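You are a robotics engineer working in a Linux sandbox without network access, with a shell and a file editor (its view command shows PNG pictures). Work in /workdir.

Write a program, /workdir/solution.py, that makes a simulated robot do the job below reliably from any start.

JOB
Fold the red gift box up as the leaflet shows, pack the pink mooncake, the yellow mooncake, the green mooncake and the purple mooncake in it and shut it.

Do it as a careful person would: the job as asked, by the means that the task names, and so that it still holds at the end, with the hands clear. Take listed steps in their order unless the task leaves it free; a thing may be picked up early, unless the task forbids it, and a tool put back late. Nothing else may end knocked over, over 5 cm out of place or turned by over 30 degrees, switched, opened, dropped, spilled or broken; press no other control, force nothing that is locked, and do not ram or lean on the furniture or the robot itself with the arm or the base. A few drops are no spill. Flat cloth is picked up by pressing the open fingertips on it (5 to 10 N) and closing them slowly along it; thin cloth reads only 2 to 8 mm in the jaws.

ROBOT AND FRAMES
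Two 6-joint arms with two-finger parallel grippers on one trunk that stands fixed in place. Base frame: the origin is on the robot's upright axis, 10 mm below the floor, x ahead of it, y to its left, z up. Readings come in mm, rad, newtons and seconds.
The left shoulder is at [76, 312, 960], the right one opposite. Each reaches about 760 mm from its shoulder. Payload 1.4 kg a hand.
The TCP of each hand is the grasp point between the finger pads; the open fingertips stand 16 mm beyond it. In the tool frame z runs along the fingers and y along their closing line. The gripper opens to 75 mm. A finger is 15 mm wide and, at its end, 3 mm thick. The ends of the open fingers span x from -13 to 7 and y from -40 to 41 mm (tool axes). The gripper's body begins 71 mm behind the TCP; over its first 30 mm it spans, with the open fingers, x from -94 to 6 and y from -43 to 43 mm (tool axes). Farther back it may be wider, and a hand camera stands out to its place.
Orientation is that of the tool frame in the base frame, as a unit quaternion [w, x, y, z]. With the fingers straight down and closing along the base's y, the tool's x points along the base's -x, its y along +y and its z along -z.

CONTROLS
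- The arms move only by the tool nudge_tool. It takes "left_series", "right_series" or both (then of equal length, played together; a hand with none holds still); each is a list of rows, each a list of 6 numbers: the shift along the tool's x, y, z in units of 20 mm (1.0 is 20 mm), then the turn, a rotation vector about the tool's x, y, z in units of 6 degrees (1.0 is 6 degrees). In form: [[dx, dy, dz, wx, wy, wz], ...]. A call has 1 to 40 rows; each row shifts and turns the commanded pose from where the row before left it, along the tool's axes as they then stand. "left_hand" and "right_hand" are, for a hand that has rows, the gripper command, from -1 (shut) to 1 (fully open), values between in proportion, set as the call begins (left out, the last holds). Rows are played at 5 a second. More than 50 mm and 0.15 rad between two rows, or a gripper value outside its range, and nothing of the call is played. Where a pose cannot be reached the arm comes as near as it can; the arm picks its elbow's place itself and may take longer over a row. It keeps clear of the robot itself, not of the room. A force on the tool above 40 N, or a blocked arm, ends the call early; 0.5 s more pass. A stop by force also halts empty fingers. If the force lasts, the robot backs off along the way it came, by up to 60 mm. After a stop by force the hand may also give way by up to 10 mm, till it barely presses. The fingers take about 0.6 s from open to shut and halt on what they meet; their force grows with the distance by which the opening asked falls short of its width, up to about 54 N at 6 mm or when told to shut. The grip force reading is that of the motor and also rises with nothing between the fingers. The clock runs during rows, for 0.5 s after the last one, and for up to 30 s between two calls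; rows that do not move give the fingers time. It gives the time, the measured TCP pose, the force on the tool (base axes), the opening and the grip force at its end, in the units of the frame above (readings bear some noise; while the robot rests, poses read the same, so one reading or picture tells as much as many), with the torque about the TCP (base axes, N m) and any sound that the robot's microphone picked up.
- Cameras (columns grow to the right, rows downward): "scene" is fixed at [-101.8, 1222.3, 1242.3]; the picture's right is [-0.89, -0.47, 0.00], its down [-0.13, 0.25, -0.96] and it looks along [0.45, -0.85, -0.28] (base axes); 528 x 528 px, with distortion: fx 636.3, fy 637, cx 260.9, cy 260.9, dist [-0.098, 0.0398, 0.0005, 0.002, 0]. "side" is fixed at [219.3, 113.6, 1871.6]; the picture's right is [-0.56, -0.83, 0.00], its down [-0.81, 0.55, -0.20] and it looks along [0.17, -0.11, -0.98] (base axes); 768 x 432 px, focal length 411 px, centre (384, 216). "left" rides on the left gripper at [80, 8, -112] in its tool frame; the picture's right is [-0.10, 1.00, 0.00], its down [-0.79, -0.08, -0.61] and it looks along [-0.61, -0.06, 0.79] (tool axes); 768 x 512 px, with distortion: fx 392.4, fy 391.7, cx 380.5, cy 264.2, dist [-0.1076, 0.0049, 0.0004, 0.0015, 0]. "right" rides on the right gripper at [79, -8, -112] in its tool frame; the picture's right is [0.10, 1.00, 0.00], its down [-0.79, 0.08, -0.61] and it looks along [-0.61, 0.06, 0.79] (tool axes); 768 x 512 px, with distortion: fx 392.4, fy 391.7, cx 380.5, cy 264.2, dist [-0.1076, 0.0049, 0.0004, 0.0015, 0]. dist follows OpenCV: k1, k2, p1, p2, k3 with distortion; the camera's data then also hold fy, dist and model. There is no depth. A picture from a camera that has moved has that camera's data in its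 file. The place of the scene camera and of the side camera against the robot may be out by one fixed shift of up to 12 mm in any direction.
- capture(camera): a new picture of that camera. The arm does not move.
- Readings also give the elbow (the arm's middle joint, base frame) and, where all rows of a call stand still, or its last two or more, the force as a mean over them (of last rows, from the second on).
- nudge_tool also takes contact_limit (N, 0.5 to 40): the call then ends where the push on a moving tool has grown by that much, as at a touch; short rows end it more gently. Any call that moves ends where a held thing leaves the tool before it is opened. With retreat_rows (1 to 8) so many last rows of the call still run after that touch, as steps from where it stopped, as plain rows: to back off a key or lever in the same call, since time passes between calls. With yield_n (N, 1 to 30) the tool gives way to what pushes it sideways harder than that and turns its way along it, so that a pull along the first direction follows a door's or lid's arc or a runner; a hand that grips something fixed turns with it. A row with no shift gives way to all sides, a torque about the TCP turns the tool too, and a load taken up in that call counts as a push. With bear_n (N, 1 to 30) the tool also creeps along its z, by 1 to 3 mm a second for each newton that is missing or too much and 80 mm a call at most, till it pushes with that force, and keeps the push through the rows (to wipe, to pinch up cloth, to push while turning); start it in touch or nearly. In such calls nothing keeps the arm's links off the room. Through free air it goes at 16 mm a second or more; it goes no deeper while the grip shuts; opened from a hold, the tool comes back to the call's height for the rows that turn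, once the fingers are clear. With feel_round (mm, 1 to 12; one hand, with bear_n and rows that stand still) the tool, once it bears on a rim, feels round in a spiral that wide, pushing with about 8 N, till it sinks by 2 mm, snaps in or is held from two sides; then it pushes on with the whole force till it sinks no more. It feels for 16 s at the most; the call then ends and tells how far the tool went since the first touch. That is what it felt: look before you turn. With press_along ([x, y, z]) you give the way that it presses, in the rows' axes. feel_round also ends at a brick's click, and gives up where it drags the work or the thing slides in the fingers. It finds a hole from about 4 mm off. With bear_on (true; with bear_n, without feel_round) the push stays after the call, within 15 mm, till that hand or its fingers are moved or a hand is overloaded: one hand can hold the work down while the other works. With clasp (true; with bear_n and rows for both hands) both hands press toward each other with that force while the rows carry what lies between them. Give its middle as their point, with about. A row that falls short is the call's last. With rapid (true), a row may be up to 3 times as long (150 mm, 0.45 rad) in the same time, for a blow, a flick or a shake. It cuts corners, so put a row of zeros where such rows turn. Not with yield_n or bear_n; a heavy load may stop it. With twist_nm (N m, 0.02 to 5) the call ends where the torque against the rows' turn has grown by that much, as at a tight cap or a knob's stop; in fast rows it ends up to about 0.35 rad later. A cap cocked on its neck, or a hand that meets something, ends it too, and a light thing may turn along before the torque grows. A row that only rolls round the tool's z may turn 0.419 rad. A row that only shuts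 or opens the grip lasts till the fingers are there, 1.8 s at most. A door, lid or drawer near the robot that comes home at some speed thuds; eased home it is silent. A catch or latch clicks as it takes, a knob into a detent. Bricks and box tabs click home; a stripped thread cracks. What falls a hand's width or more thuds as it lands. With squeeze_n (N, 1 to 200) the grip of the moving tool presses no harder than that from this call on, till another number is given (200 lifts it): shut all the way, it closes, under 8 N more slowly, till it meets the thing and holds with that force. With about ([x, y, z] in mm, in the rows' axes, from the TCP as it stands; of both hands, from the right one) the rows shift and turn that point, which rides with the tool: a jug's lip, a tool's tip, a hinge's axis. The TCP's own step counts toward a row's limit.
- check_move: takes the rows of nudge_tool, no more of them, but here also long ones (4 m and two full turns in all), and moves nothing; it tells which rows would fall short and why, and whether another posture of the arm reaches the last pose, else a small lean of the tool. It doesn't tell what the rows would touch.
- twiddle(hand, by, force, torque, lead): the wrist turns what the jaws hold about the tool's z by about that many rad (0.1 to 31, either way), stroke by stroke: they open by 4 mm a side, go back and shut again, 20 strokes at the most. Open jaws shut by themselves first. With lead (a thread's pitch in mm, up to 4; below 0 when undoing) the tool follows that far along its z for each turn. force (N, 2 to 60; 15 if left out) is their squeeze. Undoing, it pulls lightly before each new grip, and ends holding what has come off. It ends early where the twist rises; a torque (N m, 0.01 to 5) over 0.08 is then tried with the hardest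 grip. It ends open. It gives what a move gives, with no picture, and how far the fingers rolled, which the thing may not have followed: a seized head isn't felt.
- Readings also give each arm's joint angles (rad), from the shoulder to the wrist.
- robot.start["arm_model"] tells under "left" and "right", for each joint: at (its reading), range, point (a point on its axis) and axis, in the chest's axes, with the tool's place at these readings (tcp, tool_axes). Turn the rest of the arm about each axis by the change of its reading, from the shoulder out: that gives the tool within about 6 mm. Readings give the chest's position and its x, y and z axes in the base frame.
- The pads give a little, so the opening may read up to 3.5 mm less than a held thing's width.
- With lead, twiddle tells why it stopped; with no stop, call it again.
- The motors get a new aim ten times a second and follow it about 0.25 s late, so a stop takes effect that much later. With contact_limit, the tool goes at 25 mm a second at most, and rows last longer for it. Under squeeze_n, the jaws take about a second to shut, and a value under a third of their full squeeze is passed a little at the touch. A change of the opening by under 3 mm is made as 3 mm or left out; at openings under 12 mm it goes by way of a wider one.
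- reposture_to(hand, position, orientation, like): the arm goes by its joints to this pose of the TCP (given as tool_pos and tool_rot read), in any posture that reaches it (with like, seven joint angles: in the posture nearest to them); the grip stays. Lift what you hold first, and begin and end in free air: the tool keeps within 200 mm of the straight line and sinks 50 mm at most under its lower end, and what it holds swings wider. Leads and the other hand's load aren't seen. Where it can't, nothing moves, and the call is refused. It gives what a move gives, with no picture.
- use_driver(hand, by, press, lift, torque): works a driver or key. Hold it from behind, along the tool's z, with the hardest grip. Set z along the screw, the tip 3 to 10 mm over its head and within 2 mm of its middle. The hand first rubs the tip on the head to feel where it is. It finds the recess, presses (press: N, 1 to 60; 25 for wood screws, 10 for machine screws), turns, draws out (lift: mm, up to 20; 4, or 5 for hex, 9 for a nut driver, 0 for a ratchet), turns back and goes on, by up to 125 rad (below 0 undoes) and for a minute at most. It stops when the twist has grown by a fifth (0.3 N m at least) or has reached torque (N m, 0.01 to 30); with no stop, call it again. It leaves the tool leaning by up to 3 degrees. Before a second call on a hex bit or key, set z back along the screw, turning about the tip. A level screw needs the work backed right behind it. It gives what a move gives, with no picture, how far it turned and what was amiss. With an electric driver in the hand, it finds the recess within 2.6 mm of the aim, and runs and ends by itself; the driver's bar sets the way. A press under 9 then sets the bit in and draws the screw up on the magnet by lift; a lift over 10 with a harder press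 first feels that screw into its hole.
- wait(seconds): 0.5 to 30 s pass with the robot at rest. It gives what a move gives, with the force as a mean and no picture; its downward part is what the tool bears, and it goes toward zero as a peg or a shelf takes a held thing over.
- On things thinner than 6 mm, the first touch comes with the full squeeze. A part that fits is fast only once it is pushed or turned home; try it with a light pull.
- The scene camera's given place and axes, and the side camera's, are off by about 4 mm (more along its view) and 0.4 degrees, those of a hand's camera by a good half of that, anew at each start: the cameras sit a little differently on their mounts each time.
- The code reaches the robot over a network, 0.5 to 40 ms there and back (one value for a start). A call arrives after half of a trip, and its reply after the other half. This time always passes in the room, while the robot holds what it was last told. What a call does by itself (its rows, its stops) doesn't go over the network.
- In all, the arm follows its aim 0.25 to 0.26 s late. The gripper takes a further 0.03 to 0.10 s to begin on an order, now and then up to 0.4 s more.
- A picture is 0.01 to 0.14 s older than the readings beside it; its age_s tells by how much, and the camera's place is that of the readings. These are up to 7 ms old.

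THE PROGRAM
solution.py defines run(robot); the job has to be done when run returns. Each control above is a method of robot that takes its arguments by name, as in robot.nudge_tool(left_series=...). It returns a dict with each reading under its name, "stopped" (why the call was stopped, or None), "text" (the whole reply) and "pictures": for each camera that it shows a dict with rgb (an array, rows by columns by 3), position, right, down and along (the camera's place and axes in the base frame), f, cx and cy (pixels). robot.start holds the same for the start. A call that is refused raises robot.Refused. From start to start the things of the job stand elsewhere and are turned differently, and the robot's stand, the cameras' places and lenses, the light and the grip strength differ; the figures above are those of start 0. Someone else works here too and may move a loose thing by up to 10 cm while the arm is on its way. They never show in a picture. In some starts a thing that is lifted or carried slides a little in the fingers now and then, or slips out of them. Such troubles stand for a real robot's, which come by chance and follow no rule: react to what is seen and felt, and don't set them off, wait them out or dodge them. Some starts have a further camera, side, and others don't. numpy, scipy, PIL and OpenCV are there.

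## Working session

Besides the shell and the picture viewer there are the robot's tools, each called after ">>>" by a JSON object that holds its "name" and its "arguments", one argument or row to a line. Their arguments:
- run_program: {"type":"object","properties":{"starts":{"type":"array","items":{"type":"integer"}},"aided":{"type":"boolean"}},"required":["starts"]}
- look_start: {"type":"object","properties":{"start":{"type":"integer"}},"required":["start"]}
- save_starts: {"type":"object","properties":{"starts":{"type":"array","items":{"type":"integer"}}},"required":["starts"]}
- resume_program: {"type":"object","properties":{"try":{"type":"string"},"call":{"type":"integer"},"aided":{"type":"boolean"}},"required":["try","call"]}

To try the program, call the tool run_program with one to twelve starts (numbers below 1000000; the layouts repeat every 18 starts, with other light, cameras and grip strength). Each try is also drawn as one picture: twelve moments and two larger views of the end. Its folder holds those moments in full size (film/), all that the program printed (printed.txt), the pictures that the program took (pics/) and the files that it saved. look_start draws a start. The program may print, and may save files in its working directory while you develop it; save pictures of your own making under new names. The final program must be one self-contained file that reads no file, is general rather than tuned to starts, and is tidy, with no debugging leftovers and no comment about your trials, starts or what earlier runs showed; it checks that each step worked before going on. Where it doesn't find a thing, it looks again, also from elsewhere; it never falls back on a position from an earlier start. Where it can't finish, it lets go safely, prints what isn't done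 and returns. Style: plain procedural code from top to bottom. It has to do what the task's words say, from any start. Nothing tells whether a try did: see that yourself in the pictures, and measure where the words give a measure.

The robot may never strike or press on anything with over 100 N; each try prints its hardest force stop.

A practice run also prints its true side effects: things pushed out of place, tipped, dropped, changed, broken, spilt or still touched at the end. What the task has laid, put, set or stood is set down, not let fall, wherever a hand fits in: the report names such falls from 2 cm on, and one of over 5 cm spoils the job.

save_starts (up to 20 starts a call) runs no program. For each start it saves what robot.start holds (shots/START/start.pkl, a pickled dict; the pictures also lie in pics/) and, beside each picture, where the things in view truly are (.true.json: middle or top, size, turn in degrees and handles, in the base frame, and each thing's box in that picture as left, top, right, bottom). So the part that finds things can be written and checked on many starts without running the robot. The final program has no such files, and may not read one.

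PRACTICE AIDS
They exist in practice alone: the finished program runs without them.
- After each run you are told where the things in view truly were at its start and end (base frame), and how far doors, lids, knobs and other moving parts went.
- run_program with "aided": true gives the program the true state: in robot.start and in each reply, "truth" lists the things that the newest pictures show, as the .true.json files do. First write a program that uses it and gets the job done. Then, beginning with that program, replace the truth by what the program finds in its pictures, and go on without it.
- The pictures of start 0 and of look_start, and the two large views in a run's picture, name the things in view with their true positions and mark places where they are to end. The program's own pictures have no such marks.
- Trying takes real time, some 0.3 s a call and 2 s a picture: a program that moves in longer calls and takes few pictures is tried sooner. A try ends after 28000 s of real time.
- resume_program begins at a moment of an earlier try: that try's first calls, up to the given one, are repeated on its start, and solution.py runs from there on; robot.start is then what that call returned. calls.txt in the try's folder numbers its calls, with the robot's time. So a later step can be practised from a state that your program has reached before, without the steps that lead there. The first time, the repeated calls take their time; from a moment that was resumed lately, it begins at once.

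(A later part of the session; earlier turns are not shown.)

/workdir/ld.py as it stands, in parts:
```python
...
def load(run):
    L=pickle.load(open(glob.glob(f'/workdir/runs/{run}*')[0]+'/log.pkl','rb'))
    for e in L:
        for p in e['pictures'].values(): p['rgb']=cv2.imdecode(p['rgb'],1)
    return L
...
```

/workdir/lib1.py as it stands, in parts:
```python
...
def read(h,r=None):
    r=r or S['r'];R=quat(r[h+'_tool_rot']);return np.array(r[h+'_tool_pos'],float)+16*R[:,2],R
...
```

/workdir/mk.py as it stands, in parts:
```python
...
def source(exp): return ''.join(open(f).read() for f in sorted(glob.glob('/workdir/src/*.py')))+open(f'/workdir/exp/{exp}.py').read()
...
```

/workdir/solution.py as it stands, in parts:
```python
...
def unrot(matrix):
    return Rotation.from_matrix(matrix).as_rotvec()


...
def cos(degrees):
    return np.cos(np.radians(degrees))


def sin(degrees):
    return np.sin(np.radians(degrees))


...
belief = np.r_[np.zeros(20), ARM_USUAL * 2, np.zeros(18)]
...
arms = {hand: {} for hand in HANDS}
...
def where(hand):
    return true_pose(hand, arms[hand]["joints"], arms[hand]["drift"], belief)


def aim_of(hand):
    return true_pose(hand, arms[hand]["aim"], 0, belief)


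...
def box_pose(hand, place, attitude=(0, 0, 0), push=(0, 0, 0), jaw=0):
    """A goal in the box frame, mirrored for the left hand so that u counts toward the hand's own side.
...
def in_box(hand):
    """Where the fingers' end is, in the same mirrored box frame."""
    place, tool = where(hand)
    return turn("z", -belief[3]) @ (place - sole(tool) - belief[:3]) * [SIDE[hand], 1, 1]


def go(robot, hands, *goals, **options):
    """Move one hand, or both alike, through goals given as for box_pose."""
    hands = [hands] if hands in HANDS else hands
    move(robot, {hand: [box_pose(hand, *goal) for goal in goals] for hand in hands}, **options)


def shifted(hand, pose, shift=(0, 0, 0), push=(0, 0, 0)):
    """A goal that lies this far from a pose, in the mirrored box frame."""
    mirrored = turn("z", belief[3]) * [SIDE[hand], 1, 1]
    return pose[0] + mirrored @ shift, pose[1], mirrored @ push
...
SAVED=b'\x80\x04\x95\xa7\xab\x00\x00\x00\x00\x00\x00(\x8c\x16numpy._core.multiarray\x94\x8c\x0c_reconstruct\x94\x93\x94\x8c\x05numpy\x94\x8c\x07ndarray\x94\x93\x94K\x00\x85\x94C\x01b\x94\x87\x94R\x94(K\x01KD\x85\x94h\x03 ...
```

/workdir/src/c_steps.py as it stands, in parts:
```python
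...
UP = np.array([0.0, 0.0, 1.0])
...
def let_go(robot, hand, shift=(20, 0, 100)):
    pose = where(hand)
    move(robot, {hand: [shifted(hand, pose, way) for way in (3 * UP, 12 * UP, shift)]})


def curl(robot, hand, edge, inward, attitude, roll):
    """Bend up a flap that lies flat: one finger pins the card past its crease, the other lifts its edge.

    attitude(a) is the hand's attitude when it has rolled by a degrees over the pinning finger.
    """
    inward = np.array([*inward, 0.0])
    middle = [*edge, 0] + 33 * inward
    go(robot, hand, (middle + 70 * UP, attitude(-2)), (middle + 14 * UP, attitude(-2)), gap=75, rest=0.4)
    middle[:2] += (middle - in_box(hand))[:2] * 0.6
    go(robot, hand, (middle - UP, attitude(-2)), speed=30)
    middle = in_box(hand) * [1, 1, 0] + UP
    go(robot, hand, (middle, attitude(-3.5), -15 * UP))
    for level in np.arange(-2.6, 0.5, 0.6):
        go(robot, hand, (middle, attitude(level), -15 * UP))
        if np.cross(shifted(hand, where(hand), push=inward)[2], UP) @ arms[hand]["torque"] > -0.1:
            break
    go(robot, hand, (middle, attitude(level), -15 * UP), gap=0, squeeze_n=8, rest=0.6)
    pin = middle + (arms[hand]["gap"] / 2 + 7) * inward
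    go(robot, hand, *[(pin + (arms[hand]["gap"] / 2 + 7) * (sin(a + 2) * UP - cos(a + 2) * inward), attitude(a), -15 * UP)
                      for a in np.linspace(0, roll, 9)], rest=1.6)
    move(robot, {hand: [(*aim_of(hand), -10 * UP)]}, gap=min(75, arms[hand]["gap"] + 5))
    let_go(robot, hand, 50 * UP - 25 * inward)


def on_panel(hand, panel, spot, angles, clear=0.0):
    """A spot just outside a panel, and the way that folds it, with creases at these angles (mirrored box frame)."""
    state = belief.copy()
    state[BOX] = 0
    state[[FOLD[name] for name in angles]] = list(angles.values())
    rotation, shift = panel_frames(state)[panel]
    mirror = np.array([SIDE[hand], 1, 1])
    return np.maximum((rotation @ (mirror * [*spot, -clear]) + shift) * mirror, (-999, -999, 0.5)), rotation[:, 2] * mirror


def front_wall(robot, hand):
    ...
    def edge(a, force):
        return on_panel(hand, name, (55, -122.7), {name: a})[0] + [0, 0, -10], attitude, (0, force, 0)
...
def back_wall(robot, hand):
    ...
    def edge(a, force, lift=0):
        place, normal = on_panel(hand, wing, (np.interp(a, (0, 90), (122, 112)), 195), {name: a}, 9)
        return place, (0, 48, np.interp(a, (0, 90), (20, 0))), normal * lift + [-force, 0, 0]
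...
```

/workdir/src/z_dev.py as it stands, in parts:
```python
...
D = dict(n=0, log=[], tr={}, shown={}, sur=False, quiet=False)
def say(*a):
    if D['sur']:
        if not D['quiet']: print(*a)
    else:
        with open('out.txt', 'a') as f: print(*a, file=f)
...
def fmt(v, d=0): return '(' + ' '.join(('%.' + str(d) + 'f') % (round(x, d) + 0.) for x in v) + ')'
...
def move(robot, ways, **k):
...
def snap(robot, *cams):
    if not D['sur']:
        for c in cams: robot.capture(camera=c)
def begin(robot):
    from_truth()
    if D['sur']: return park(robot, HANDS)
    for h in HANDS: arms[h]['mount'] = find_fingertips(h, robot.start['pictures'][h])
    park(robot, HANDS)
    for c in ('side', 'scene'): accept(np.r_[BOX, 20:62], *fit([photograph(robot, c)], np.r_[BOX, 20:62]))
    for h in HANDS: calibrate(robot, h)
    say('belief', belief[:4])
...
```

```bash
cd /workdir && cat src/z_dev.py mk.py o m.py sim.py && cat exp/h1.py && ls exp runs 2>/dev/null | head -80
```

```text
# ======== development harness
import pickle as _pk, sys as _sys
np.set_printoptions(precision=1, suppress=True, linewidth=200)
D = dict(n=0, log=[], tr={}, shown={}, sur=False, quiet=False)
def say(*a):
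    if D['sur']:
        if not D['quiet']: print(*a)
    else:
        with open('out.txt', 'a') as f: print(*a, file=f)
def _short(n): return ''.join(w[0] for w in n.replace('red gift box ', '').split()).upper()
def fmt(v, d=0): return '(' + ' '.join(('%.' + str(d) + 'f') % (round(x, d) + 0.) for x in v) + ')'
def _state(full=False):
    o = []
    for n, t in D['tr'].items():
        if 'now' in t: s = '%d' % round(t['now'])
        elif 'yaw' in t and 'centre' in t: s = '%.0f,%.0f,%.0f/%.0f' % (*t['centre'], t['yaw']) + ('t%d' % t['tilt'] if t.get('tilt', 0) >= 1 else '')
        else: continue
        if (full and s != '0') or D['shown'].get(n, '0') != s: o.append(_short(n) + '=' + s)
        D['shown'][n] = s
    return ' '.join(sorted(o))
def _saved(): return _pk.dumps((belief, covariance, arms, D['n'], dict(D['tr'], off={'off': D['off']}) if 'off' in D else D['tr'], globals().get('notes')))
class _Spy:
    def __init__(o, r):
        o.r = r; o.start = r.start; o.Refused = r.Refused; o.keep(r.start, 0)
    def keep(o, r, n=1):
        D['n'] += n; D['last'] = r
        for t in r.get('truth') or []: D['tr'][t['name']] = t
        if not D['sur']: D['log'].append(dict(r, n=D['n'], saved=_saved()))
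        s = [l for l in (r.get('text') or '').split('\n') if 'sound' in l or 'heard' in l or 'click' in l or 'thud' in l]
        if s and n: say('   SOUND', s)
        return r
    def __getattr__(o, k): return lambda **a: o.keep(getattr(o.r, k)(**a))
_move = move
def move(robot, ways, **k):
    f = _sys._getframe(1)
    while f.f_code.co_name in ('go',): f = f.f_back
    n = len(list(ways.values())[0])
    if D.get('split') and n > 1 and f.f_code.co_name in D['split']:
        for i in range(n): move(robot, {h: w[i:i + 1] for h, w in ways.items()}, **dict(k, rest=k.get('rest', 0) * (i == n - 1)))
        return
    try: _move(robot, ways, **k)
    finally:
        o = []
        for h in ways:
            B = turn('z', -belief[3]) * np.array([[SIDE[h]], [1], [1]]); a = B @ (aim_of(h)[0] - sole(aim_of(h)[1]) - belief[:3]); m = min(joints_for(h, *w)[1] for w in ways[h])
            o += [h[0] + fmt(a) + 'e' + fmt(in_box(h) - a) + 'F' + fmt(B @ arms[h]['force']) + ('g%.0f' % arms[h]['gap'] if 1 < arms[h]['gap'] < 74 else '') + ('LIM%.2f' % m if m < .02 else '')]
        say(D['n'], f.f_code.co_name[:7], *o, _state(), D['last'].get('hits', ''))
        if D['sur']: robot.r.shot('%d' % D['n'])
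def true_angle(n): return D["tr"].get("red gift box " + n, {}).get("now") or 0
def from_truth(folds=True):
    t = D['tr']['red gift box']; belief[:4] = *t['centre'][:2], t['centre'][2] - 1.25, t['yaw']
    for n in CREASES if folds else (): belief[FOLD[n]] = true_angle(n) or 0
def refresh():
    if 'off' not in D:
        b = belief[:4].copy(); from_truth(); D['off'] = b - belief[:4]
    z = belief[2]; from_truth(); belief[:4] += D['off']; belief[2] = z
def snap(robot, *cams):
    if not D['sur']:
        for c in cams: robot.capture(camera=c)
def begin(robot):
    from_truth()
    if D['sur']: return park(robot, HANDS)
    for h in HANDS: arms[h]['mount'] = find_fingertips(h, robot.start['pictures'][h])
    park(robot, HANDS)
    for c in ('side', 'scene'): accept(np.r_[BOX, 20:62], *fit([photograph(robot, c)], np.r_[BOX, 20:62]))
    for h in HANDS: calibrate(robot, h)
    say('belief', belief[:4])
_run = globals().get('run')
def run(robot):
    take_readings(robot.start) if 'left_tool_pos' in robot.start else None
    if globals().get('SAVED'):
        b, c, a, D['n'], D['tr'], nt = _pk.loads(SAVED); belief[:] = b; covariance[:] = c; arms.update(a)
        if nt: notes.update(nt)
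        D.update(D['tr'].pop('off', {}))
        if 'left_tool_pos' in robot.start: take_readings(robot.start)
    else:
        for h in HANDS: start_afresh(h)
    robot = _Spy(robot)
    try: main(robot)
    except Unfinished as e: say('UNFINISHED', e)
    finally:
        say('END t=%.0f' % D['last'].get('t', 0), _state(True))
        if not D['sur']:
            for e in D['log']:
                e['pictures'] = {c: dict(p, rgb=cv2.imencode('.jpg', p['rgb'], [1, 96])[1]) for c, p in (e.get('pictures') or {}).items()}
            _pk.dump(D['log'], open('log.pkl', 'wb'))
import sys,pickle,glob
# mk.py exp [run call]
def source(exp): return ''.join(open(f).read() for f in sorted(glob.glob('/workdir/src/*.py')))+open(f'/workdir/exp/{exp}.py').read()
if __name__=='__main__':
    s=source(sys.argv[1])
    if len(sys.argv)>2:
        L=pickle.load(open(glob.glob(f'runs/{sys.argv[2]}*')[0]+'/log.pkl','rb'))
        s+='\nSAVED=%r\n'%[e for e in L if e['n']==int(sys.argv[3])][-1]['saved']
    open('solution.py','w').write(s)
#!/bin/bash
# o [run] [grep -v pattern]
r=${1:--}; [ "$r" = - ] && r=$(ls runs | tail -1 | cut -c1-3)
for d in runs/$r*; do echo "== $d"; grep -Ev "${2:-calibra|park}" $d/out.txt | cut -c1-200; done
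import sys,glob,cv2,numpy as np,os
# m.py [run] [filter] [cols] [height] [from] [to]
a=sys.argv[1:]+[None]*6
run=sorted(glob.glob('runs/*'))[-1] if a[0] in(None,'-') else sorted(glob.glob(f'runs/{a[0]}*'))[-1]
fs=[f for f in sorted(glob.glob(run+'/pics/*.png')) if '/000_' not in f and any(k in os.path.basename(f) for k in (a[1] or '_').split(','))]
fs=fs[int(a[4] or 0):int(a[5] or 999)]
H=int(a[3] or 400);W=int(H*1.3);C=int(a[2] or 3);ims=[]
for f in fs:
    im=cv2.imread(f);s=min(H/im.shape[0],W/im.shape[1]);im=cv2.resize(im,None,fx=s,fy=s,interpolation=cv2.INTER_AREA)
    o=np.zeros((H,W,3),np.uint8);o[:im.shape[0],:im.shape[1]]=im[:H,:W];cv2.putText(o,os.path.basename(f)[:-4],(3,15),0,.55,(0,255,255),2);ims.append(o)
while len(ims)%C: ims.append(ims[0]*0)
cv2.imwrite('v/m.png',np.vstack([np.hstack(ims[i:i+C]) for i in range(0,len(ims),C)]));print(run,len(fs))
import sys,numpy as np,pickle,mujoco
from mk import source
import sur
def sim(exp,quiet=False,every=0,par={},**k):
    G={'__name__':'sol'};src=source(exp);open('/tmp/src.py','w').write(src);exec(compile(src,'/tmp/src.py','exec'),G);G.update(par)
    k={**G.get('SETUP',{}),**k};r=sur.Sur(**k);r.every=every
    G['D'].update(sur=True,quiet=quiet);G['belief'][20:]=0;G['covariance'][20:62,20:62]*=1e-4
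    for n in('PLAY','FLEX','SAG'): G[n][:]=0
    G['run'](r);return r,G
if __name__=='__main__':
    k=eval('dict(%s)'%(sys.argv[2] if len(sys.argv)>2 else ''));views=k.pop('views',((235,25),));sel=k.pop('sel',slice(-24,None));size=k.pop('size',290);fl=k.pop('fl',2.4)
    r,G=sim(sys.argv[1],**k);r.sheet('v/s.png',views,sel=r.film[sel],size=size,cols=1740//size,fl=fl)
def main(robot):
    if not globals().get('SAVED'): begin(robot)
    D['split']=('front_wall','back_wall')
    back_wall(robot,'left')
    snap(robot,'scene')
    go(robot,'left',((190,-30,100),(45,30,10)))
    front_wall(robot,'right')
    snap(robot,'scene')
exp:
e1.py
e2.py
e3.py
e4.py
e5.py
e6.py
f1.py
f2.py
g1.py
g2.py
g3.py
g4.py
h1.py

runs:
002_start2
003_start2
004_start2
005_start2
006_start2
007_start2
008_start2
009_start2
010_start2
011_start2
012_start2
013_start12
013_start2
014_start16
014_start2
014_start6
015_start16
016_start6
017_start6
018_start6
019_start6
020_start6
021_start6
022_start16
023_start6
024_start6
```

View /workdir/start0/pics/000_side.png

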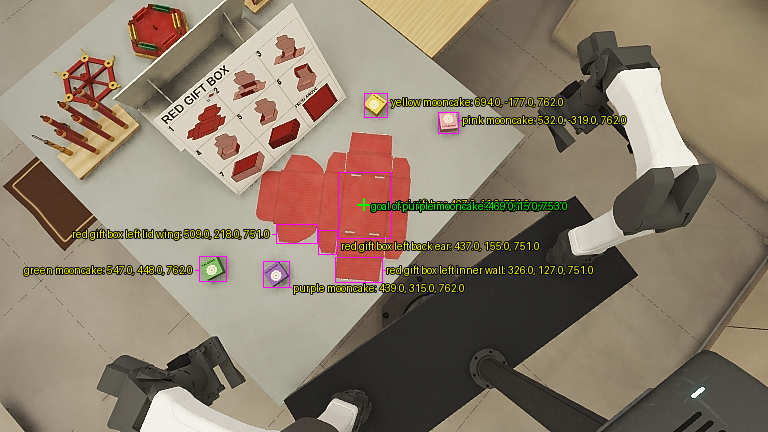

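View /workdir/start0/pics/000_scene.png

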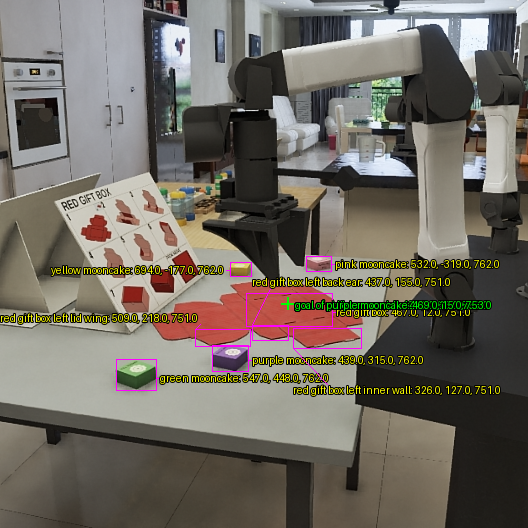

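```bash
cd /workdir && ./o 024 && ./o 023 && cat sur.py | head -150
```

```text
== runs/024_start6
rake 42
40 curl l(94 195 14)e(1 -4 0)F(0 0 1) GM=372,247,744/126 PM=613,218,744/-167 PM=655,-297,744/113 RGB=415,-82,733/-81 YM=468,-390,744/42 
41 curl l(93 197 -1)e(-1 -3 3)F(3 -3 1)  
42 curl l(92 194 1)e(1 -4 -8)F(-3 3 12)  
43 curl l(92 194 1)e(-2 -4 -6)F(2 0 13) RGB=415,-82,734/-81 
44 curl l(92 194 1)e(-2 -4 -7)F(0 2 14)g73  
45 curl l(95 187 21)e(-8 -9 -17)F(-2 -1 12)g19LIM-0.14 RGB=414,-82,734/-81 
46 curl l(95 187 21)e(-5 -7 -14)F(-2 0 9)g24LIM-0.04  
47 let_go l(115 180 57)e(4 0 4)F(-4 3 1)g24LIM-0.04  
48 back_wa l(147 195 50)e(4 0 -3)F(1 1 1)  
49 hold r(80 -35 15)e(0 -4 1)F(0 1 1)  
50 hold r(80 -35 1)e(-1 -2 3)F(1 0 3)  
51 hold r(79 -37 4)e(3 0 -2)F(0 -2 19)  
52 back_wa l(142 195 14)e(0 -4 0)F(1 -2 1)  
53 move l(132 195 0)e(2 0 2)F(2 -3 1)  
54 move l(122 195 0)e(-6 -1 5)F(1 -4 2)  
55 move l(122 195 0)e(-11 -2 6)F(2 -2 1)  
56 move l(122 195 4)e(-18 0 14)F(0 -1 0)  
57 move l(120 193 26)e(-18 -2 13)F(-1 -1 0)  
58 move l(119 182 59)e(-16 -5 11)F(0 -1 -1)  
59 move l(117 163 88)e(-15 -6 7)F(-1 2 -2) RGB=414,-82,733/-81 
60 move l(115 137 110)e(-14 -9 7)F(-1 3 0)  
61 move l(114 106 125)e(-6 -9 -1)F(-1 3 0)  
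62 move l(112 73 132)e(-3 -10 -2)F(-1 3 0)  
63 move l(112 39 130)e(-1 -11 -3)F(-1 2 1)  
66 move l(80 45 95)e(2 -15 -3)F(1 -2 0)  
67 move l(60 57 51)e(5 -30 -11)F(1 -2 0)  
68 move l(60 44 47)e(11 -33 -24)F(-1 1 -2)  
69 move l(60 33 41)e(13 -28 -23)F(-1 2 -2)  
72 move l(60 44 47)e(4 2 -6)F(0 -1 0)  
73 move l(60 61 51)e(0 3 3)F(1 -2 1) RGB=415,-82,733/-81 
74 move l(60 78 49)e(-1 1 2)F(1 -2 1)  
75 move l(170 90 70)e(0 3 -5)F(-2 2 0)  
76 let_go r(182 -37 122)e(4 7 0)F(0 0 0) RGB=415,-83,734/-80 
78 main l(190 -30 100)e(-2 0 1)F(-1 3 1)  
79 curl r(45 -90 14)e(1 -4 0)F(1 -1 1)  
80 curl r(44 -87 -1)e(1 -1 5)F(2 -3 3) RGB=416,-83,733/-80 
81 curl r(45 -88 1)e(1 -2 2)F(-1 3 14) RGB=416,-82,734/-80 
82 curl r(45 -88 1)e(-1 1 2)F(-1 -2 18)  
83 curl r(45 -88 1)e(-1 1 2)F(0 -2 17)  
84 curl r(45 -88 1)e(-1 1 2)F(-1 -5 19)  
85 curl r(45 -88 1)e(0 3 2)F(-1 -3 18)g68  
86 curl r(45 -82 23)e(-3 24 -20)F(2 -2 8)g6 FW=4 RGB=413,-83,734/-81 
87 curl r(45 -82 23)e(-2 19 -18)F(-1 2 7)g11  
88 let_go r(43 -88 55)e(-2 -1 3)F(-1 3 0)g11  
89 front_w r(55 -135 60)e(3 -10 -1)F(0 2 -1)  
90 hold l(42 10 15)e(4 -2 -2)F(0 0 1)  
91 hold l(42 10 1)e(1 -1 4)F(1 1 1)  
92 hold l(43 9 4)e(4 -7 -7)F(-1 1 20) RGB=413,-83,733/-81 
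93 front_w r(55 -132 15)e(7 -14 -5)F(0 -1 0)  
94 move r(55 -130 3)e(4 -6 -1)F(1 -4 8)  
95 move r(55 -122 3)e(3 -11 0)F(3 -12 22)  
96 move r(55 -122 3)e(2 -10 1)F(3 -15 22)  
97 move r(55 -117 16)e(-8 37 21)F(0 0 -1) FW=5 RGB=416,-82,733/-79 
98 move r(55 -109 29)e(-9 39 25)F(0 0 -2)  
99 move r(55 -98 39)e(-6 36 22)F(-1 0 -2)  
100 move r(55 -84 46)e(-3 33 18)F(-1 -2 0)  
101 move r(55 -72 49)e(1 42 22)F(0 -2 0)  
102 move r(55 -60 49)e(-1 40 18)F(0 -1 0)  
103 move r(55 -48 46)e(1 36 12)F(-2 -2 0)  
104 move r(55 -36 41)e(3 28 6)F(0 -3 1)  
105 move r(55 -27 32)e(5 15 -1)F(0 -2 1)  
106 move r(55 -36 41)e(3 1 1)F(0 2 0)  
107 move r(55 -60 49)e(1 -5 -1)F(0 2 0)  
108 move r(55 -80 47)e(2 -6 -2)F(0 1 0)  
109 move r(55 -95 38)e(1 -4 -1)F(1 2 -1)  
110 move r(55 -105 90)e(-4 11 6)F(-1 -1 -1)  
111 let_go l(148 3 117)e(-4 8 2)F(-2 2 1)  
END t=0 FW=5 GM=372,247,744/126 PM=613,218,744/-167 PM=655,-297,744/113 RGB=416,-82,733/-79 YM=468,-390,744/42
== runs/023_start6
40 curl r(45 -89 14)e(-3 -2 -1)F(1 1 1) GM=372,247,744/126 PM=613,218,744/-167 PM=655,-297,744/113 RGB=415,-82,733/-81 YM=468,-390,744/42 
41 curl r(45 -89 -1)e(-2 -3 4)F(0 -1 7)  
42 curl r(43 -92 1)e(0 -2 2)F(-1 2 13) RGB=415,-82,734/-81 
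     roll -3.4 torque -0.54 grip 0.0 gap 74.8
43 curl r(43 -92 1)e(-1 1 2)F(-1 -5 17) RGB=415,-82,733/-81 
     roll -2.1 torque 0.59 grip 0.1 gap 74.9
44 curl r(43 -92 1)e(-1 2 2)F(0 -4 18)g64 RGB=414,-82,734/-81 
     roll -1.9 torque 0.61 grip 9.8 gap 63.6
45 curl r(43 -92 2)e(-1 2 2)F(-2 -5 16)g64 FW=2 
     roll -0.8 torque 0.60 grip 10.2 gap 63.5
46 curl r(43 -91 4)e(-1 2 1)F(-1 -5 16)g63 FW=4 
     roll 1.1 torque 0.65 grip 9.6 gap 63.4
47 curl r(43 -91 5)e(-1 3 1)F(-1 -5 14)g63 FW=7 RGB=414,-82,733/-81 
     roll 3.8 torque 0.61 grip 8.9 gap 63.3
48 curl r(43 -91 8)e(-1 3 0)F(-2 -5 15)g63 FW=12 
     roll 7.8 torque 0.69 grip 8.2 gap 63.2
49 curl r(43 -90 12)e(-2 3 -1)F(0 -4 13)g63 FW=18 
     roll 13.4 torque 0.62 grip 6.1 gap 62.9
50 curl r(43 -88 16)e(-1 5 -2)F(0 -4 15)g61 FW=5 RGB=414,-82,734/-81 
     roll 20.3 torque 0.35 grip 0.2 gap 61.2
51 curl r(43 -86 20)e(-1 5 -4)F(0 -4 14)g61  
     roll 28.1 torque 0.23 grip 0.1 gap 61.1
52 curl r(43 -86 20)e(-1 4 -4)F(1 -5 13)g61  
53 curl r(43 -86 20)e(0 -3 3)F(2 -2 2)  
54 let_go r(37 4 76)e(1 4 2)F(0 -4 0)LIM-0.20  
55 curl r(176 0 14)e(3 -3 -1)F(-1 -1 1)  
56 curl r(176 0 -1)e(2 -2 4)F(0 -1 2)  
57 curl r(179 -2 1)e(1 -1 -1)F(-3 2 12) RGB=413,-82,734/-81 
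     roll -2.2 torque -0.49 grip 0.1 gap 74.8
58 curl r(179 -2 1)e(1 -3 -1)F(0 1 12)  
     roll -2.0 torque 0.19 grip 0.0 gap 74.7
59 curl r(179 -2 1)e(2 -2 0)F(2 1 14)g62 RGB=414,-83,734/-81 RWT=1 
     roll -1.6 torque 0.41 grip 4.7 gap 61.9
60 curl r(179 -2 2)e(2 -2 -1)F(1 -1 13)g62 RIW=1 
     roll -0.6 torque 0.45 grip 5.0 gap 61.9
61 curl r(178 -2 4)e(2 -2 -2)F(2 -1 14)g62 RIW=2 RWT=2 
     roll 1.3 torque 0.42 grip 4.3 gap 61.8
62 curl r(178 -2 5)e(2 -2 -2)F(2 0 13)g62 RIW=3 RWT=4 
     roll 4.1 torque 0.44 grip 3.6 gap 61.7
63 curl r(178 -2 8)e(1 -1 -2)F(2 1 13)g62 RIW=5 RWT=6 
     roll 7.8 torque 0.35 grip 3.6 gap 61.6
64 curl r(177 -2 12)e(0 1 -1)F(2 -2 14)g61 RIW=9 RWT=9 
     roll 14.0 torque 0.42 grip 2.5 gap 61.4
65 curl r(176 -2 16)e(0 0 -2)F(2 -2 15)g61 RIW=12 RWT=13 
     roll 20.7 torque 0.36 grip 0.2 gap 61.2
66 curl r(174 -2 19)e(0 1 -2)F(3 -2 15)g61 RIW=14 RWT=17 
     roll 26.4 torque 0.31 grip 0.1 gap 61.0
67 curl r(174 -2 19)e(0 1 -2)F(1 -2 15)g60 RIW=-1 RWT=1 
68 curl r(174 -2 19)e(6 1 4)F(2 0 4)  
69 let_go r(132 -18 97)e(1 5 2)F(-1 -1 0)  
END t=96 FW=5 GM=372,247,744/126 PM=613,218,744/-167 PM=655,-297,744/113 RGB=414,-83,734/-81 RIW=-1 RWT=1 YM=468,-390,744/42
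"""Local stand-in for the robot, built from measured figures; only for roughing out motions."""
import numpy as np, mujoco, cv2
from scipy.spatial import ConvexHull
from scipy.spatial.transform import Rotation as Rot
import lib1 as K
H=('left','right')
def panels():
    P={'base':(None,None,None,[(-88,-64),(88,-64),(88,64),(-88,64)],0)}
    P['front wall']=('base',(0,-64),(0,-1),[(-86,-64),(86,-64),(86,-122.7),(-86,-122.7)],172)
    P['back wall']=('base',(0,64),(0,1),[(-86,64),(86,64),(86,122.7),(-86,122.7)],172)
    P['lid']=('back wall',(0,122.7),(0,1),[(-78,122.7),(78,122.7),(78,246.3),(-78,246.3)],156)
    P['tuck flap']=('lid',(0,246.3),(0,1),[(s*u,v) for s in(1,-1) for u,v in[(73,246.3),(73,280),(70,290),(62,297.5),(52,300.3)]],146)
    for n,s in(('right ',1),('left ',-1)):
        m=lambda L,t=1:[(s*u,t*v) for u,v in L]
        P[n+'outer wall']=('base',(88.5*s,0),(s,0),m([(88.5,-64.5),(93,-66.3),(146.5,-66.3),(146.5,66.3),(93,66.3),(88.5,64.5)]),128)
        P[n+'wall top']=(n+'outer wall',(146.5*s,0),(s,0),m([(146.5,-61.8),(153,-61.8),(153,61.8),(146.5,61.8)]),124)
        P[n+'inner wall']=(n+'wall top',(153*s,0),(s,0),m([(153,-61.6),(209.5,-58.7),(209.5,58.7),(153,61.6)]),124)
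        for e,t in(('front',-1),('back',1)):
            P[n+e+' ear']=(e+' wall',(85.2*s,0),(s,0),m([(85.2,68.2),(141.5,68.2),(145.7,72.5),(145.7,104.6),(120.7,118.4),(85.2,120.7)],t),53)
        P[n+'lid wing']=('lid',(77.5*s,0),(s,0),m([(77.5,125),(87,127.3),(97,134),(107,144.6),(117,159.7),(126.6,178.4),(126.6,224.3),(77.5,241.5)]),116)
    return P
PAN=panels()
def slab(L): return [(x,y,z) for z,x0,x1,t in L for x in(x0,x1) for y in(0,t)]
def box(x,y,z): return [(a,b,c) for a in x for b in y for c in z]
FING=[slab([(0,-5,6,2.5),(-16,-19,6,5)]),slab([(-16,-19,6,5),(-28,-32,6,8)]),slab([(-28,-32,6,8),(-38,-45,6,12)]),slab([(-38,-45,6,12),(-61,-95,6,22),(-70,-95,6,24)])]
BODY=[box((-95,6),(-50,50),(-71,-100)),box((-78,-10),(-34,34),(-100,-182)),box((70,102),(-16,16),(-126,-156)),box((-10,80),(-6,6),(-140,-155))]
def f(a): return ' '.join('%.6g'%x for x in np.ravel(a))
class Refused(Exception): pass
class Sur:
    Refused=Refused
    def __init__(o,pose=(400,0,-90),z=740,seed=0,err=1.,cakes=(),mu=.48,stiff=1.,ang={},edge=100):
        o.rng=g=np.random.default_rng(seed);o.z=z;me=[];o.film=[];o.hits={};o.every=0
        def mesh(v,**k):
            me.append(f'<mesh name="m{len(me)}" vertex="{f(np.array(v)/1000)}"/>');return f'<geom type="mesh" mesh="m{len(me)-1}" '+' '.join(f'{a}="{b}"' for a,b in k.items())+'/>'
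        def pan(n):
            p,a,d,poly,l=PAN[n];s=mesh([(u,v,w) for u,v in poly for w in(-1.25,1.25)],density=200,rgba='.75 .25 .2 1',name=n)+''.join(pan(c) for c in PAN if PAN[c][0]==n)
            if not p: return f'<body name="base" pos="{f([pose[0]/1e3,pose[1]/1e3,(z+1.3)/1e3])}" euler="0 0 {np.radians(pose[2])}"><freejoint name="free"/>{s}</body>'
            k=l/1e3*stiff*(.6 if 'top' in n or 'inner' in n else 1)
            return f'<body name="{n}"><joint name="{n}" pos="{f(np.r_[a,0]/1e3)}" axis="{d[1]} {-d[0]} 0" stiffness="{k}" damping="{k*.04}" armature="1e-5" range="-1.2 {1.66 if "top" in n or "inner" in n else 3.0}"/>{s}</body>'
        arms='';act='';eq=''
        for h in H:
            m=K.M[h];T=lambda v:np.array(v)@K.DOWN.T+m['p'];gk=dict(rgba='.15 .15 .15 1',friction='1.2',priority=1,contype=2 if h=='left' else 4,conaffinity=5 if h=='left' else 3)
            s=''.join(mesh(T(v),mass=.15 if i<2 else .03,name=f'{h} body{i}',**gk) for i,v in enumerate(BODY))
            for sg in(1,-1):
                s+=f'<body gravcomp="1"><joint name="{h}f{sg}" type="slide" axis="0 {sg} 0" range="0 .0375" damping="60" armature=".5"/>'+''.join(mesh(T(np.array(v)*[1,sg,1]),mass=.015,name=f'{h} f{"+" if sg>0 else "-"}{i}',**gk) for i,v in enumerate(FING))+'</body>'
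            eq+=f'<joint joint1="{h}f1" joint2="{h}f-1" solref=".004 1"/>'
            for i in range(5,-1,-1):
                ge=f'<geom type="capsule" name="{h} link{i}" size=".032" fromto="{f(m["pt"][i]/1e3)} {f(m["pt"][i+1]/1e3)}" mass="{[.5,1,.8,.4,.3][i]}" rgba=".8 .8 .8 1" contype="{gk["contype"]}" conaffinity="{gk["conaffinity"]}"/>' if i<5 else ''
                s=f'<body gravcomp="1"><joint name="{h}{i}" pos="{f(m["pt"][i]/1e3)}" axis="{f(m["ax"][i])}" ref="{m["at"][i]}" damping="{[5,5,5,1.5,1.5,1.5][i]}" armature="{[.03,.03,.03,.005,.005,.005][i]}" frictionloss="{K.LAG[i]*K.KP[i]*(1+.2*err*g.normal())}" solimpfriction=".999 .9999 .001"/>{ge}{s}</body>'
            arms+=s;act+=''.join(f'<position joint="{h}{i}" kp="{K.KP[i]}"/>' for i in range(6))+f'<position joint="{h}f1" kp="18000" forcerange="-108 108"/>'
        ck=''.join(f'<body name="{n} mooncake" pos="{f([x/1e3,y/1e3,(z+15)/1e3])}" euler="0 0 {np.radians(a)}"><freejoint/><geom name="{n}" type="box" size=".024 .024 .012" mass=".05" rgba="{c} 1"/></body>' for (x,y,a),n,c in zip(cakes,('pink','yellow','green','purple'),('.9 .6 .65','.9 .8 .15','.3 .6 .2','.45 .25 .6')))
        o.m=m=mujoco.MjModel.from_xml_string(f'<mujoco><compiler angle="radian"/><option timestep=".002" integrator="implicitfast" cone="elliptic" impratio="10"><flag multiccd="enable"/></option><default><geom friction="{mu}" solref=".005 1" solimp=".98 .999 .001"/><joint solreflimit=".005 1" solimplimit=".98 .999 .001"/></default><worldbody><geom name="table" type="box" pos="{edge/1e3+.5} 0 {z/1e3-.02}" size=".5 .7 .02" rgba=".65 .65 .6 1"/><geom name="trunk" type="box" pos=".035 0 .815" size=".115 .42 .05" rgba=".2 .2 .2 1"/>{pan("base")}{arms}{ck}</worldbody><asset>{"".join(me)}</asset><equality>{eq}</equality><actuator>{act}</actuator></mujoco>')
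        o.d=d=mujoco.MjData(m);o.names=[n for n in PAN if n!='base'];o.cq=np.array([m.joint(n).qposadr[0] for n in o.names])
        for n,a in ang.items():
            a=np.radians(np.ones(2)*a);i=m.joint(n).qposadr[0];d.qpos[i]=a[0];m.qpos_spring[i]=a[1]
        o.aq={h:[m.joint(f'{h}{i}').qposadr[0] for i in range(6)] for h in H};o.cmd={};o.grip={h:1 for h in H};o.off={h:g.normal(size=6)*[.002,.0015,.0015,.003,.004,.006]*err for h in H};o.qc=np.zeros((2,7))
        for i,h in enumerate(H):
            o.cmd[h]=(np.array([260,400-800*i,990.]),K.DOWN);q=K.ik(h,o.cmd[h][0]-[0,0,16],K.DOWN)[0];d.qpos[o.aq[h]]=q+o.off[h];o.qc[i]=np.r_[q+o.off[h],.0375]
            for sg in(1,-1): d.joint(f'{h}f{sg}').qpos=.0375
        d.ctrl[:]=o.qc.ravel();o.faces={}
        for i in range(m.ngeom):
            t=m.geom_type[i];s=m.geom_size[i]
            if t==7: k=m.geom_dataid[i];v=m.mesh_vert[m.mesh_vertadr[k]:][:m.mesh_vertnum[k]].astype(float)
            else: v=np.array(box(*[(-1,1)]*3))*(s if t==6 else[s[0]*.85,s[0]*.85,s[1]+s[0]*.6])
            E=np.unique(ConvexHull(v).equations.round(4),axis=0);F=[]
            for e in E:
                w=v[abs(v@e[:3]+e[3])<1.5e-4]
                if len(w)<3: continue
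                c=w-w.mean(0);F.append((w[np.argsort(np.arctan2(c@np.cross(e[:3],c[0]),c@c[0]))],e[:3]))
            o.faces[i]=F
        o.peak=np.zeros(len(o.names));o.tick(10);o.start=o.reply();o.start['pictures']={}
    def tick(o,n):
        m,d=o.m,o.d
        for _ in range(n):
            for i,h in enumerate(H): o.qc[i,6]+=np.clip((o.grip[h]+1)/2*.0375-(.006 if o.grip[h]==-1 else 0)-o.qc[i,6],-.0013,.0013)
            d.ctrl[:]+=(o.qc.ravel()-d.ctrl)*.15;mujoco.mj_step(m,d,10)
            q=d.qpos[o.cq];r=m.qpos_spring[o.cq];e=q-r;o.peak=np.maximum(o.peak,q);a=abs(r)
            m.qpos_spring[o.cq]=r+np.maximum(e-.25-.74*a,0)*.3+np.maximum(e-.14-.57*a,0)*.02/4.5+np.minimum(e+.56,0)*.02
            for c in d.contact.geom:
                a,b=sorted((m.geom(c[0]).name,m.geom(c[1]).name),key=lambda n:n in PAN or n=='table')
                if a not in PAN and a!='table' and not(b in('table','base') and ' ' not in a): o.hits[a[0].upper()+a.split()[-1]+'~'+(K.short(b) if b in PAN else b)]=1
            if o.every and int(d.time/.02+.5)%int(o.every/.02)==0: o.shot('')
    def force(o,h,p):
        F=np.zeros(3);T=np.zeros(3);w=np.zeros(6)
        for i,c in enumerate(o.d.contact):
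            a,b=(o.m.geom(g).name.startswith((h+' f+',h+' f-',h+' body')) for g in c.geom)
            if a!=b: mujoco.mj_contactForce(o.m,o.d,i,w);g=c.frame.reshape(3,3).T@w[:3]*(1 if b else -1);F+=g;T+=np.cross(c.pos-p,g)
        return F+o.rng.normal(size=3)*.5,T
    def shot(o,tag): o.film.append((tag,o.d.geom_xpos.copy(),o.d.geom_xmat.copy(),o.d.body('base').xpos*1e3))
    def reply(o):
        d=o.d;r=dict(t=d.time,stopped=None,text='',pictures={})
        for i,h in enumerate(H):
            q=d.qpos[o.aq[h]]-o.off[h];p,R,J,_,_=K.fk(h,q,True);J[:3]/=1000
            r[h+'_tool_pos']=p-16*R[:,2];r[h+'_tool_rot']=np.roll(Rot.from_matrix(R).as_quat(),1);r[h+'_joint angles']=np.insert(q,2,0)
            r[h+'_contact_force'],r[h+'_wrist_torque']=o.force(h,r[h+'_tool_pos']/1e3);r[h+'_finger_gap']=d.joint(h+'f1').qpos[0]*2e3;r[h+'_gripper_force']=abs(d.actuator_force[7*i+6])/2
        T=[]
        for n,b in [('red gift box','base')]+[(o.m.body(i).name,)*2 for i in range(o.m.nbody) if 'moon' in o.m.body(i).name]:
            b=d.body(b);R=b.xmat.reshape(3,3);T.append(dict(name=n,centre=list(b.xpos*1e3),yaw=np.degrees(np.arctan2(R[1,0],R[0,0])),tilt=np.degrees(np.arccos(min(1,R[2,2]))),foot_top_z=[o.z,o.z+3]))
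        r['truth']=T+[dict(name='red gift box '+n,now=round(np.degrees(q))) for n,q in zip(o.names,d.qpos[o.cq])]
        r['hits']=' '.join(o.hits);o.hits={};return r
    def nudge_tool(o,squeeze_n=None,**k):
        ser={h:k[h+'_series'] for h in H if h+'_series' in k};n={len(s) for s in ser.values()};assert len(n)==1 and max(n)<=40
        for h in ser:
            o.grip[h]=k.get(h+'_hand',o.grip[h]);assert abs(o.grip[h])<=1
            if squeeze_n: o.m.actuator_forcerange[7*H.index(h)+6,0]=-2*min(54,squeeze_n)
        for j in range(max(n)):
            for _ in range(2):
                for h in ser:
                    w=np.array(ser[h][j]);p,R=o.cmd[h];assert np.linalg.norm(w[:3])<=2.5 and np.linalg.norm(w[3:])*6<8.6
                    if _==0: o.cmd[h+'d']=R@w[:3]*10
                    o.cmd[h]=p,R=p+o.cmd[h+'d'],R@K.rot(np.radians(w[3:]*3));o.qc[H.index(h),:6]=np.clip(K.ik(h,p+16*R[:,2],R)[0],*K.M[h]['rng'].T)+o.off[h]
                o.tick(5)
        o.tick(25);return o.reply()
    def wait(o,seconds): o.tick(int(seconds*50));return o.reply()
    def render(o,pos,C,fl,W,Hh,st=None):
        xp,xm=st or(o.d.geom_xpos,o.d.geom_xmat);im=np.full((Hh,W,3),(150,135,110),np.uint8);zb=np.zeros((Hh,W),np.float32)
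        for i,F in o.faces.items():
            R=C.T@xm[i].reshape(3,3);t=C.T@(xp[i]-pos/1e3)
            for v,n in F:
                v=v@R.T+t;n=R@n;c=v[0]@n
                if c>=-1e-6 or v[:,2].max()<.02: continue
                if v[:,2].min()<.02:
                    w=[]
                    for a,b in zip(v,np.roll(v,-1,0)):
                        if a[2]>=.02: w.append(a)
                        if(a[2]>=.02)!=(b[2]>=.02): w.append(a+(b-a)*(.02-a[2])/(b[2]-a[2]))
                    v=np.array(w)
                a=v[:,:2]/v[:,2:]*fl+[W/2,Hh/2];x0,y0=np.clip(a.min(0),0,[W,Hh]).astype(int);x1,y1=np.clip(a.max(0)+2,0,[W,Hh]).astype(int)
                if x1<=x0 or y1<=y0: continue
                k=np.zeros((y1-y0,x1-x0),np.uint8);pp=np.int32((a-[x0,y0])*8);cv2.fillConvexPoly(k,pp,1,8,3)
                if st: cv2.polylines(k,[pp],1,2,1,8,3)
                z=np.minimum(((np.arange(x0,x1)-W/2)[None]*n[0]/fl+(np.arange(y0,y1)-Hh/2)[:,None]*n[1]/fl+n[2])/c,1/v[:,2].min());u=(k>0)&(z>zb[y0:y1,x0:x1])
                zb[y0:y1,x0:x1][u]=z[u];col=o.m.geom_rgba[i,:3]*255*(.72+.28*(C@n)@[-.3,.35,.88])
                if st and col[0]<60: col=col*2.5
                im[y0:y1,x0:x1][u]=col;im[y0:y1,x0:x1][u&(k==2)]=col*.5
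        return im
    def capture(o,camera):
        if camera in H:
            s=1 if camera=='left' else -1;C=np.array([[-.1*s,1,0],[-.79,-.08*s,-.61],[-.61,-.06*s,.79]]).T;C=Rot.from_matrix(C).as_matrix();c=np.array([80,8*s,-128]);q=o.d.qpos[o.aq[camera]]
            (p,R),(p2,R2)=K.fk(camera,q),K.fk(camera,q-o.off[camera]);im=o.render(p+R@c,R@C,392,768,512);pos,C,fl=p2+R2@c,R2@C,392
        else:
            pos,C,fl,W,Hh={'scene':([-102,1222,1242],[[-.89,-.47,0],[-.13,.25,-.96],[.45,-.85,-.28]],636,528,528),'side':([219,114,1872],[[-.56,-.83,0],[-.81,.55,-.2],[.17,-.11,-.98]],411,768,432)}[camera]
            pos=np.array(pos,float);C=Rot.from_matrix(np.array(C).T).as_matrix();im=o.render(pos,C,fl,W,Hh)
        return dict(pictures={camera:dict(rgb=im,position=pos,right=C[:,0],down=C[:,1],along=C[:,2],f=fl,cx=im.shape[1]/2,cy=im.shape[0]/2)},truth=o.reply()['truth'])
    def sheet(o,fn,views=((200,25),),cols=6,size=290,sel=None,fl=2.4):
        ims=[]
        for tag,xp,xm,c in (o.film if sel is None else sel):
            r=[]
            for az,el in views:
                a,e=np.radians([az,el]);z=-np.array([np.cos(a)*np.cos(e),np.sin(a)*np.cos(e),np.sin(e)]);x=np.cross(z,[0,0,1]);x/=np.linalg.norm(x)
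```

```bash
cd /workdir && python3 - <<'E'
import re
s=open('mk.py').read()
s=s[:s.index("if __name__")]+'''if __name__=='__main__':
    s=source(sys.argv[1]);S=[]
    for r,c in zip(sys.argv[2::2],sys.argv[3::2]):
        L=pickle.load(open(glob.glob(f'runs/{r}*')[0]+'/log.pkl','rb'))
        e=[e for e in L if e['n']==int(c)][-1];p=[e for e in L if e['n']<=int(c) and 'left_tool_pos' in e][-1]
        S.append((list(p['left_tool_pos'])+list(p['right_tool_pos']),zlib.compress(e['saved'])))
    if S: s+='\\nSAVED=%r\\n'%S
    open('solution.py','w').write(s)
'''
open('mk.py','w').write(s.replace('import sys,pickle,glob','import sys,pickle,glob,zlib'))
s=open('src/z_dev.py').read()
s=s.replace("b, c, a, D['n'], D['tr'], nt = _pk.loads(SAVED);","import zlib; here = np.r_[robot.start['left_tool_pos'], robot.start['right_tool_pos']] if 'left_tool_pos' in robot.start else 0\n        b, c, a, D['n'], D['tr'], nt = _pk.loads(zlib.decompress(min(SAVED, key=lambda s: np.linalg.norm(np.array(s[0]) - here))[1]));")
s=s.replace("('g%.0f' % arms[h]['gap'] if","('g%.1f/%.0f' % (arms[h]['gap'], D['last'].get(h + '_gripper_force', 0)) if")
open('src/z_dev.py','w').write(s)
s=open('src/c_steps.py').read()
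a=s.index("def curl(");b=s.index("def on_panel")
s=s[:a]+'''def curl(robot, hand, edge, inward, attitude, roll, press=20):
    """Bend up a flap that lies flat: one finger pins the card past its crease, the other lifts its edge.

    attitude(a) is the hand's attitude when it has rolled by a degrees over the pinning finger.
    """
    inward = np.array([*inward, 0.0])
    middle = [*edge, 0] + 31.5 * inward
    go(robot, hand, (middle + 70 * UP, attitude(-2)), (middle + 14 * UP, attitude(-2)), gap=75, rest=0.4)
    middle[:2] += (middle - in_box(hand))[:2] * 0.6
    go(robot, hand, (middle - UP, attitude(-2)), speed=30)
    middle = in_box(hand) * [1, 1, 0] + UP
    go(robot, hand, (middle, attitude(-3.5), -press * UP))
    for level in np.arange(-2.6, 1.5, 0.7):
        go(robot, hand, (middle, attitude(level), -press * UP))
        twist = np.cross(shifted(hand, where(hand), push=inward)[2], UP) @ arms[hand]["torque"]
        say('   level', level, round(twist, 2), fmt(np.degrees(unrot(box_pose(hand, middle, attitude(0))[1].T @ where(hand)[1])), 1))
        if twist > -0.1:
            break
    go(robot, hand, (middle, attitude(level), -press * UP), gap=0, squeeze_n=15, rest=0.6)
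    pin = middle + (arms[hand]["gap"] / 2 + 7) * inward
    go(robot, hand, *[(pin + (arms[hand]["gap"] / 2 + 5) * (sin(a + 2) * UP - cos(a + 2) * inward), attitude(a), -press * UP)
                      for a in np.linspace(0, roll, 7)], rest=2)
    move(robot, {hand: [(*aim_of(hand), -10 * UP)]}, gap=min(75, arms[hand]["gap"] + 6), squeeze_n=200)
    let_go(robot, hand, 50 * UP - 25 * inward)


'''+s[b:]
open('src/c_steps.py','w').write(s)
E
cat > exp/h1.py <<'E'
def main(robot):
    if not globals().get('SAVED'): begin(robot)
    D['split']=('front_wall','back_wall','curl')
    if belief[0]<350: back_wall(robot,'left')
    else: front_wall(robot,'right')
    snap(robot,'scene')
E
python3 mk.py h1 014_start2 39 014_start6 39; python3 sim.py h1 "pose=(308,19,-83),sel=slice(-12,None),stiff=1.3" | tail -42
```

```text
4 curl l(95 195 -1)e(1 -2 2)F(1 0 6)  Lf+0~table Lf-0~L
5 curl l(96 194 1)e(0 -1 0)F(-3 0 20)  Lf+0~table Lf-0~L
6 curl l(96 194 1)e(0 -1 0)F(-1 0 21)  Lf+0~table Lf-0~L
   level -2.6 -0.11 (1.7 -0.4 0.3)
7 curl l(96 194 1)e(0 -1 0)F(2 1 20)  Lf+0~table Lf-0~L
   level -1.9000000000000001 0.49 (1.6 -0.1 0.3)
8 curl l(96 194 1)e(0 0 0)F(2 0 26)g63.9/15 RGB=309,21,741/-83 Lf+0~table Lf-0~L Lf+0~LLW
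9 move l(94 194 2)e(3 0 -1)F(4 0 21)g62.6/15 LLW=1 Lf+0~table Lf-0~L Lf+0~LLW
10 move l(94 194 5)e(3 0 -2)F(3 0 20)g61.1/15 LLW=7 RGB=309,20,741/-83 Lf-0~L Lf+0~LLW
11 move l(93 194 8)e(4 0 -2)F(3 0 20)g59.5/15 LLW=12 Lf-0~L Lf+0~LLW
12 move l(93 194 11)e(4 0 -3)F(2 1 19)g57.6/15 LLW=17 Lf-0~L Lf+0~LLW
13 move l(92 194 13)e(5 0 -3)F(2 0 20)g55.6/15 LLW=22 Lf-0~L Lf+0~LLW
14 move l(91 194 16)e(7 0 -5)F(3 0 19)g46.1/15 LLW=23 RGB=308,18,741/-83 Lf-0~L Lf+0~LLW Lf-0~LLW
15 move l(90 194 18)e(-9 -1 -17)F(-2 1 17) LLW=0 RGB=307,18,741/-83 Lf-0~L Lf+0~LLW Lf-0~LLW
16 curl l(90 194 18)e(-6 -1 -15)F(0 1 9)g5.6/1 RGB=307,17,741/-83 Lf-0~LLW
17 let_go l(108 193 53)e(-3 3 0)F(0 -1 0)g5.9/0 LLW=10 Lf-0~LLW
18 back_wa l(148 195 51)e(1 -1 -2)F(1 0 0)  
19 hold r(80 -35 15)e(3 -1 -2)F(0 0 0)  
20 hold r(80 -35 1)e(3 -2 2)F(6 -2 13) RGB=308,18,741/-83 Rf+0~ROW Rf-0~ROW Rf+0~B Rf-0~B
21 hold r(83 -37 3)e(0 0 0)F(0 -1 17)  Rf+0~B Rf-0~B Rf-0~ROW Rf+0~ROW
22 back_wa l(143 195 15)e(0 -1 -1)F(0 0 -1) RGB=308,17,741/-83 Rf+0~B Rf-0~B Rf+0~ROW Rf-0~ROW
23 move l(133 195 0)e(0 -1 -1)F(0 0 1)  Rf+0~B Rf-0~B Rf+0~ROW Rf-0~ROW
24 move l(123 195 1)e(0 -1 -1)F(2 1 1) FW=1 LLW=9 Rf+0~B Rf-0~B Rf+0~ROW Rf-0~ROW Lf-0~LLW
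25 move l(123 195 0)e(-3 1 0)F(1 0 -1) LLW=11 RGB=309,16,741/-84 Rf+0~B Rf-0~B Lf-0~LLW Rf+0~ROW Rf-0~ROW
26 move l(122 195 11)e(-8 3 11)F(2 1 0) FW=0 L=1 LIW=-1 LLW=27 LOW=-1 LWT=-1 RBE=1 RFE=1 RGB=310,15,743/-85t1 ROW=1 Rf+0~B Rf-0~B Lf-0~LLW Rf+0~ROW Rf-0~ROW
27 move l(121 191 34)e(-14 -3 13)F(1 0 0) FW=1 L=0 LIW=0 LLW=10 LOW=0 LWT=0 RBE=0 RFE=0 RGB=310,15,741/-85 ROW=0 Rf+0~B Rf-0~B Lf-0~LLW Rf+0~ROW Rf-0~ROW
28 move l(120 178 65)e(-14 -5 11)F(0 1 0) RGB=310,14,741/-85 Rf+0~B Rf-0~B Rf+0~ROW Rf-0~ROW
29 move l(118 158 92)e(-13 -7 10)F(0 0 0) FW=0 Rf+0~B Rf-0~B Rf+0~ROW Rf-0~ROW
30 move l(116 131 114)e(-11 -8 9)F(0 0 0) FW=1 Rf+0~B Rf-0~B Rf+0~ROW Rf-0~ROW
31 move l(115 100 127)e(-6 -8 6)F(1 0 0)  Rf+0~B Rf-0~B Rf+0~ROW Rf-0~ROW
32 move l(113 67 132)e(-4 -8 3)F(0 0 0) FW=0 Rf+0~B Rf-0~B Rf+0~ROW Rf-0~ROW
33 move l(113 33 129)e(-2 -9 1)F(0 0 0) FW=1 Rf+0~B Rf-0~B Rf+0~ROW Rf-0~ROW
34 move l(80 45 96)e(2 -14 -4)F(0 0 0)  Rf+0~B Rf-0~B Rf+0~ROW Rf-0~ROW
35 move l(60 57 51)e(5 -29 -7)F(-1 -1 -1) RGB=310,13,741/-85 Rf+0~B Rf-0~B Rf+0~ROW Rf-0~ROW
36 move l(60 44 48)e(7 -26 -9)F(0 1 0) RGB=311,13,741/-85 Rf+0~B Rf-0~B Rf+0~ROW Rf-0~ROW
37 move l(60 33 41)e(8 -23 -11)F(1 0 0)  Rf+0~B Rf-0~B Rf+0~ROW Rf-0~ROW
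38 move l(60 44 48)e(1 -3 -4)F(-1 0 0)  Rf+0~B Rf-0~B Rf+0~ROW Rf-0~ROW
39 move l(60 61 52)e(0 0 -1)F(1 0 0)  Rf+0~B Rf-0~B Rf+0~ROW Rf-0~ROW
40 move l(60 79 49)e(0 0 -1)F(0 0 0)  Rf+0~B Rf-0~B Rf+0~ROW Rf-0~ROW
41 move l(170 90 70)e(-1 2 1)F(0 1 0)  Rf+0~B Rf-0~B Rf+0~ROW Rf-0~ROW
42 let_go r(188 -36 123)e(0 3 1)F(0 1 0) FW=0 RGB=310,12,741/-85 Rf+0~B Rf-0~B Rf+0~ROW Rf-0~ROW
END t=52 LLW=10 RGB=310,12,741/-85
```

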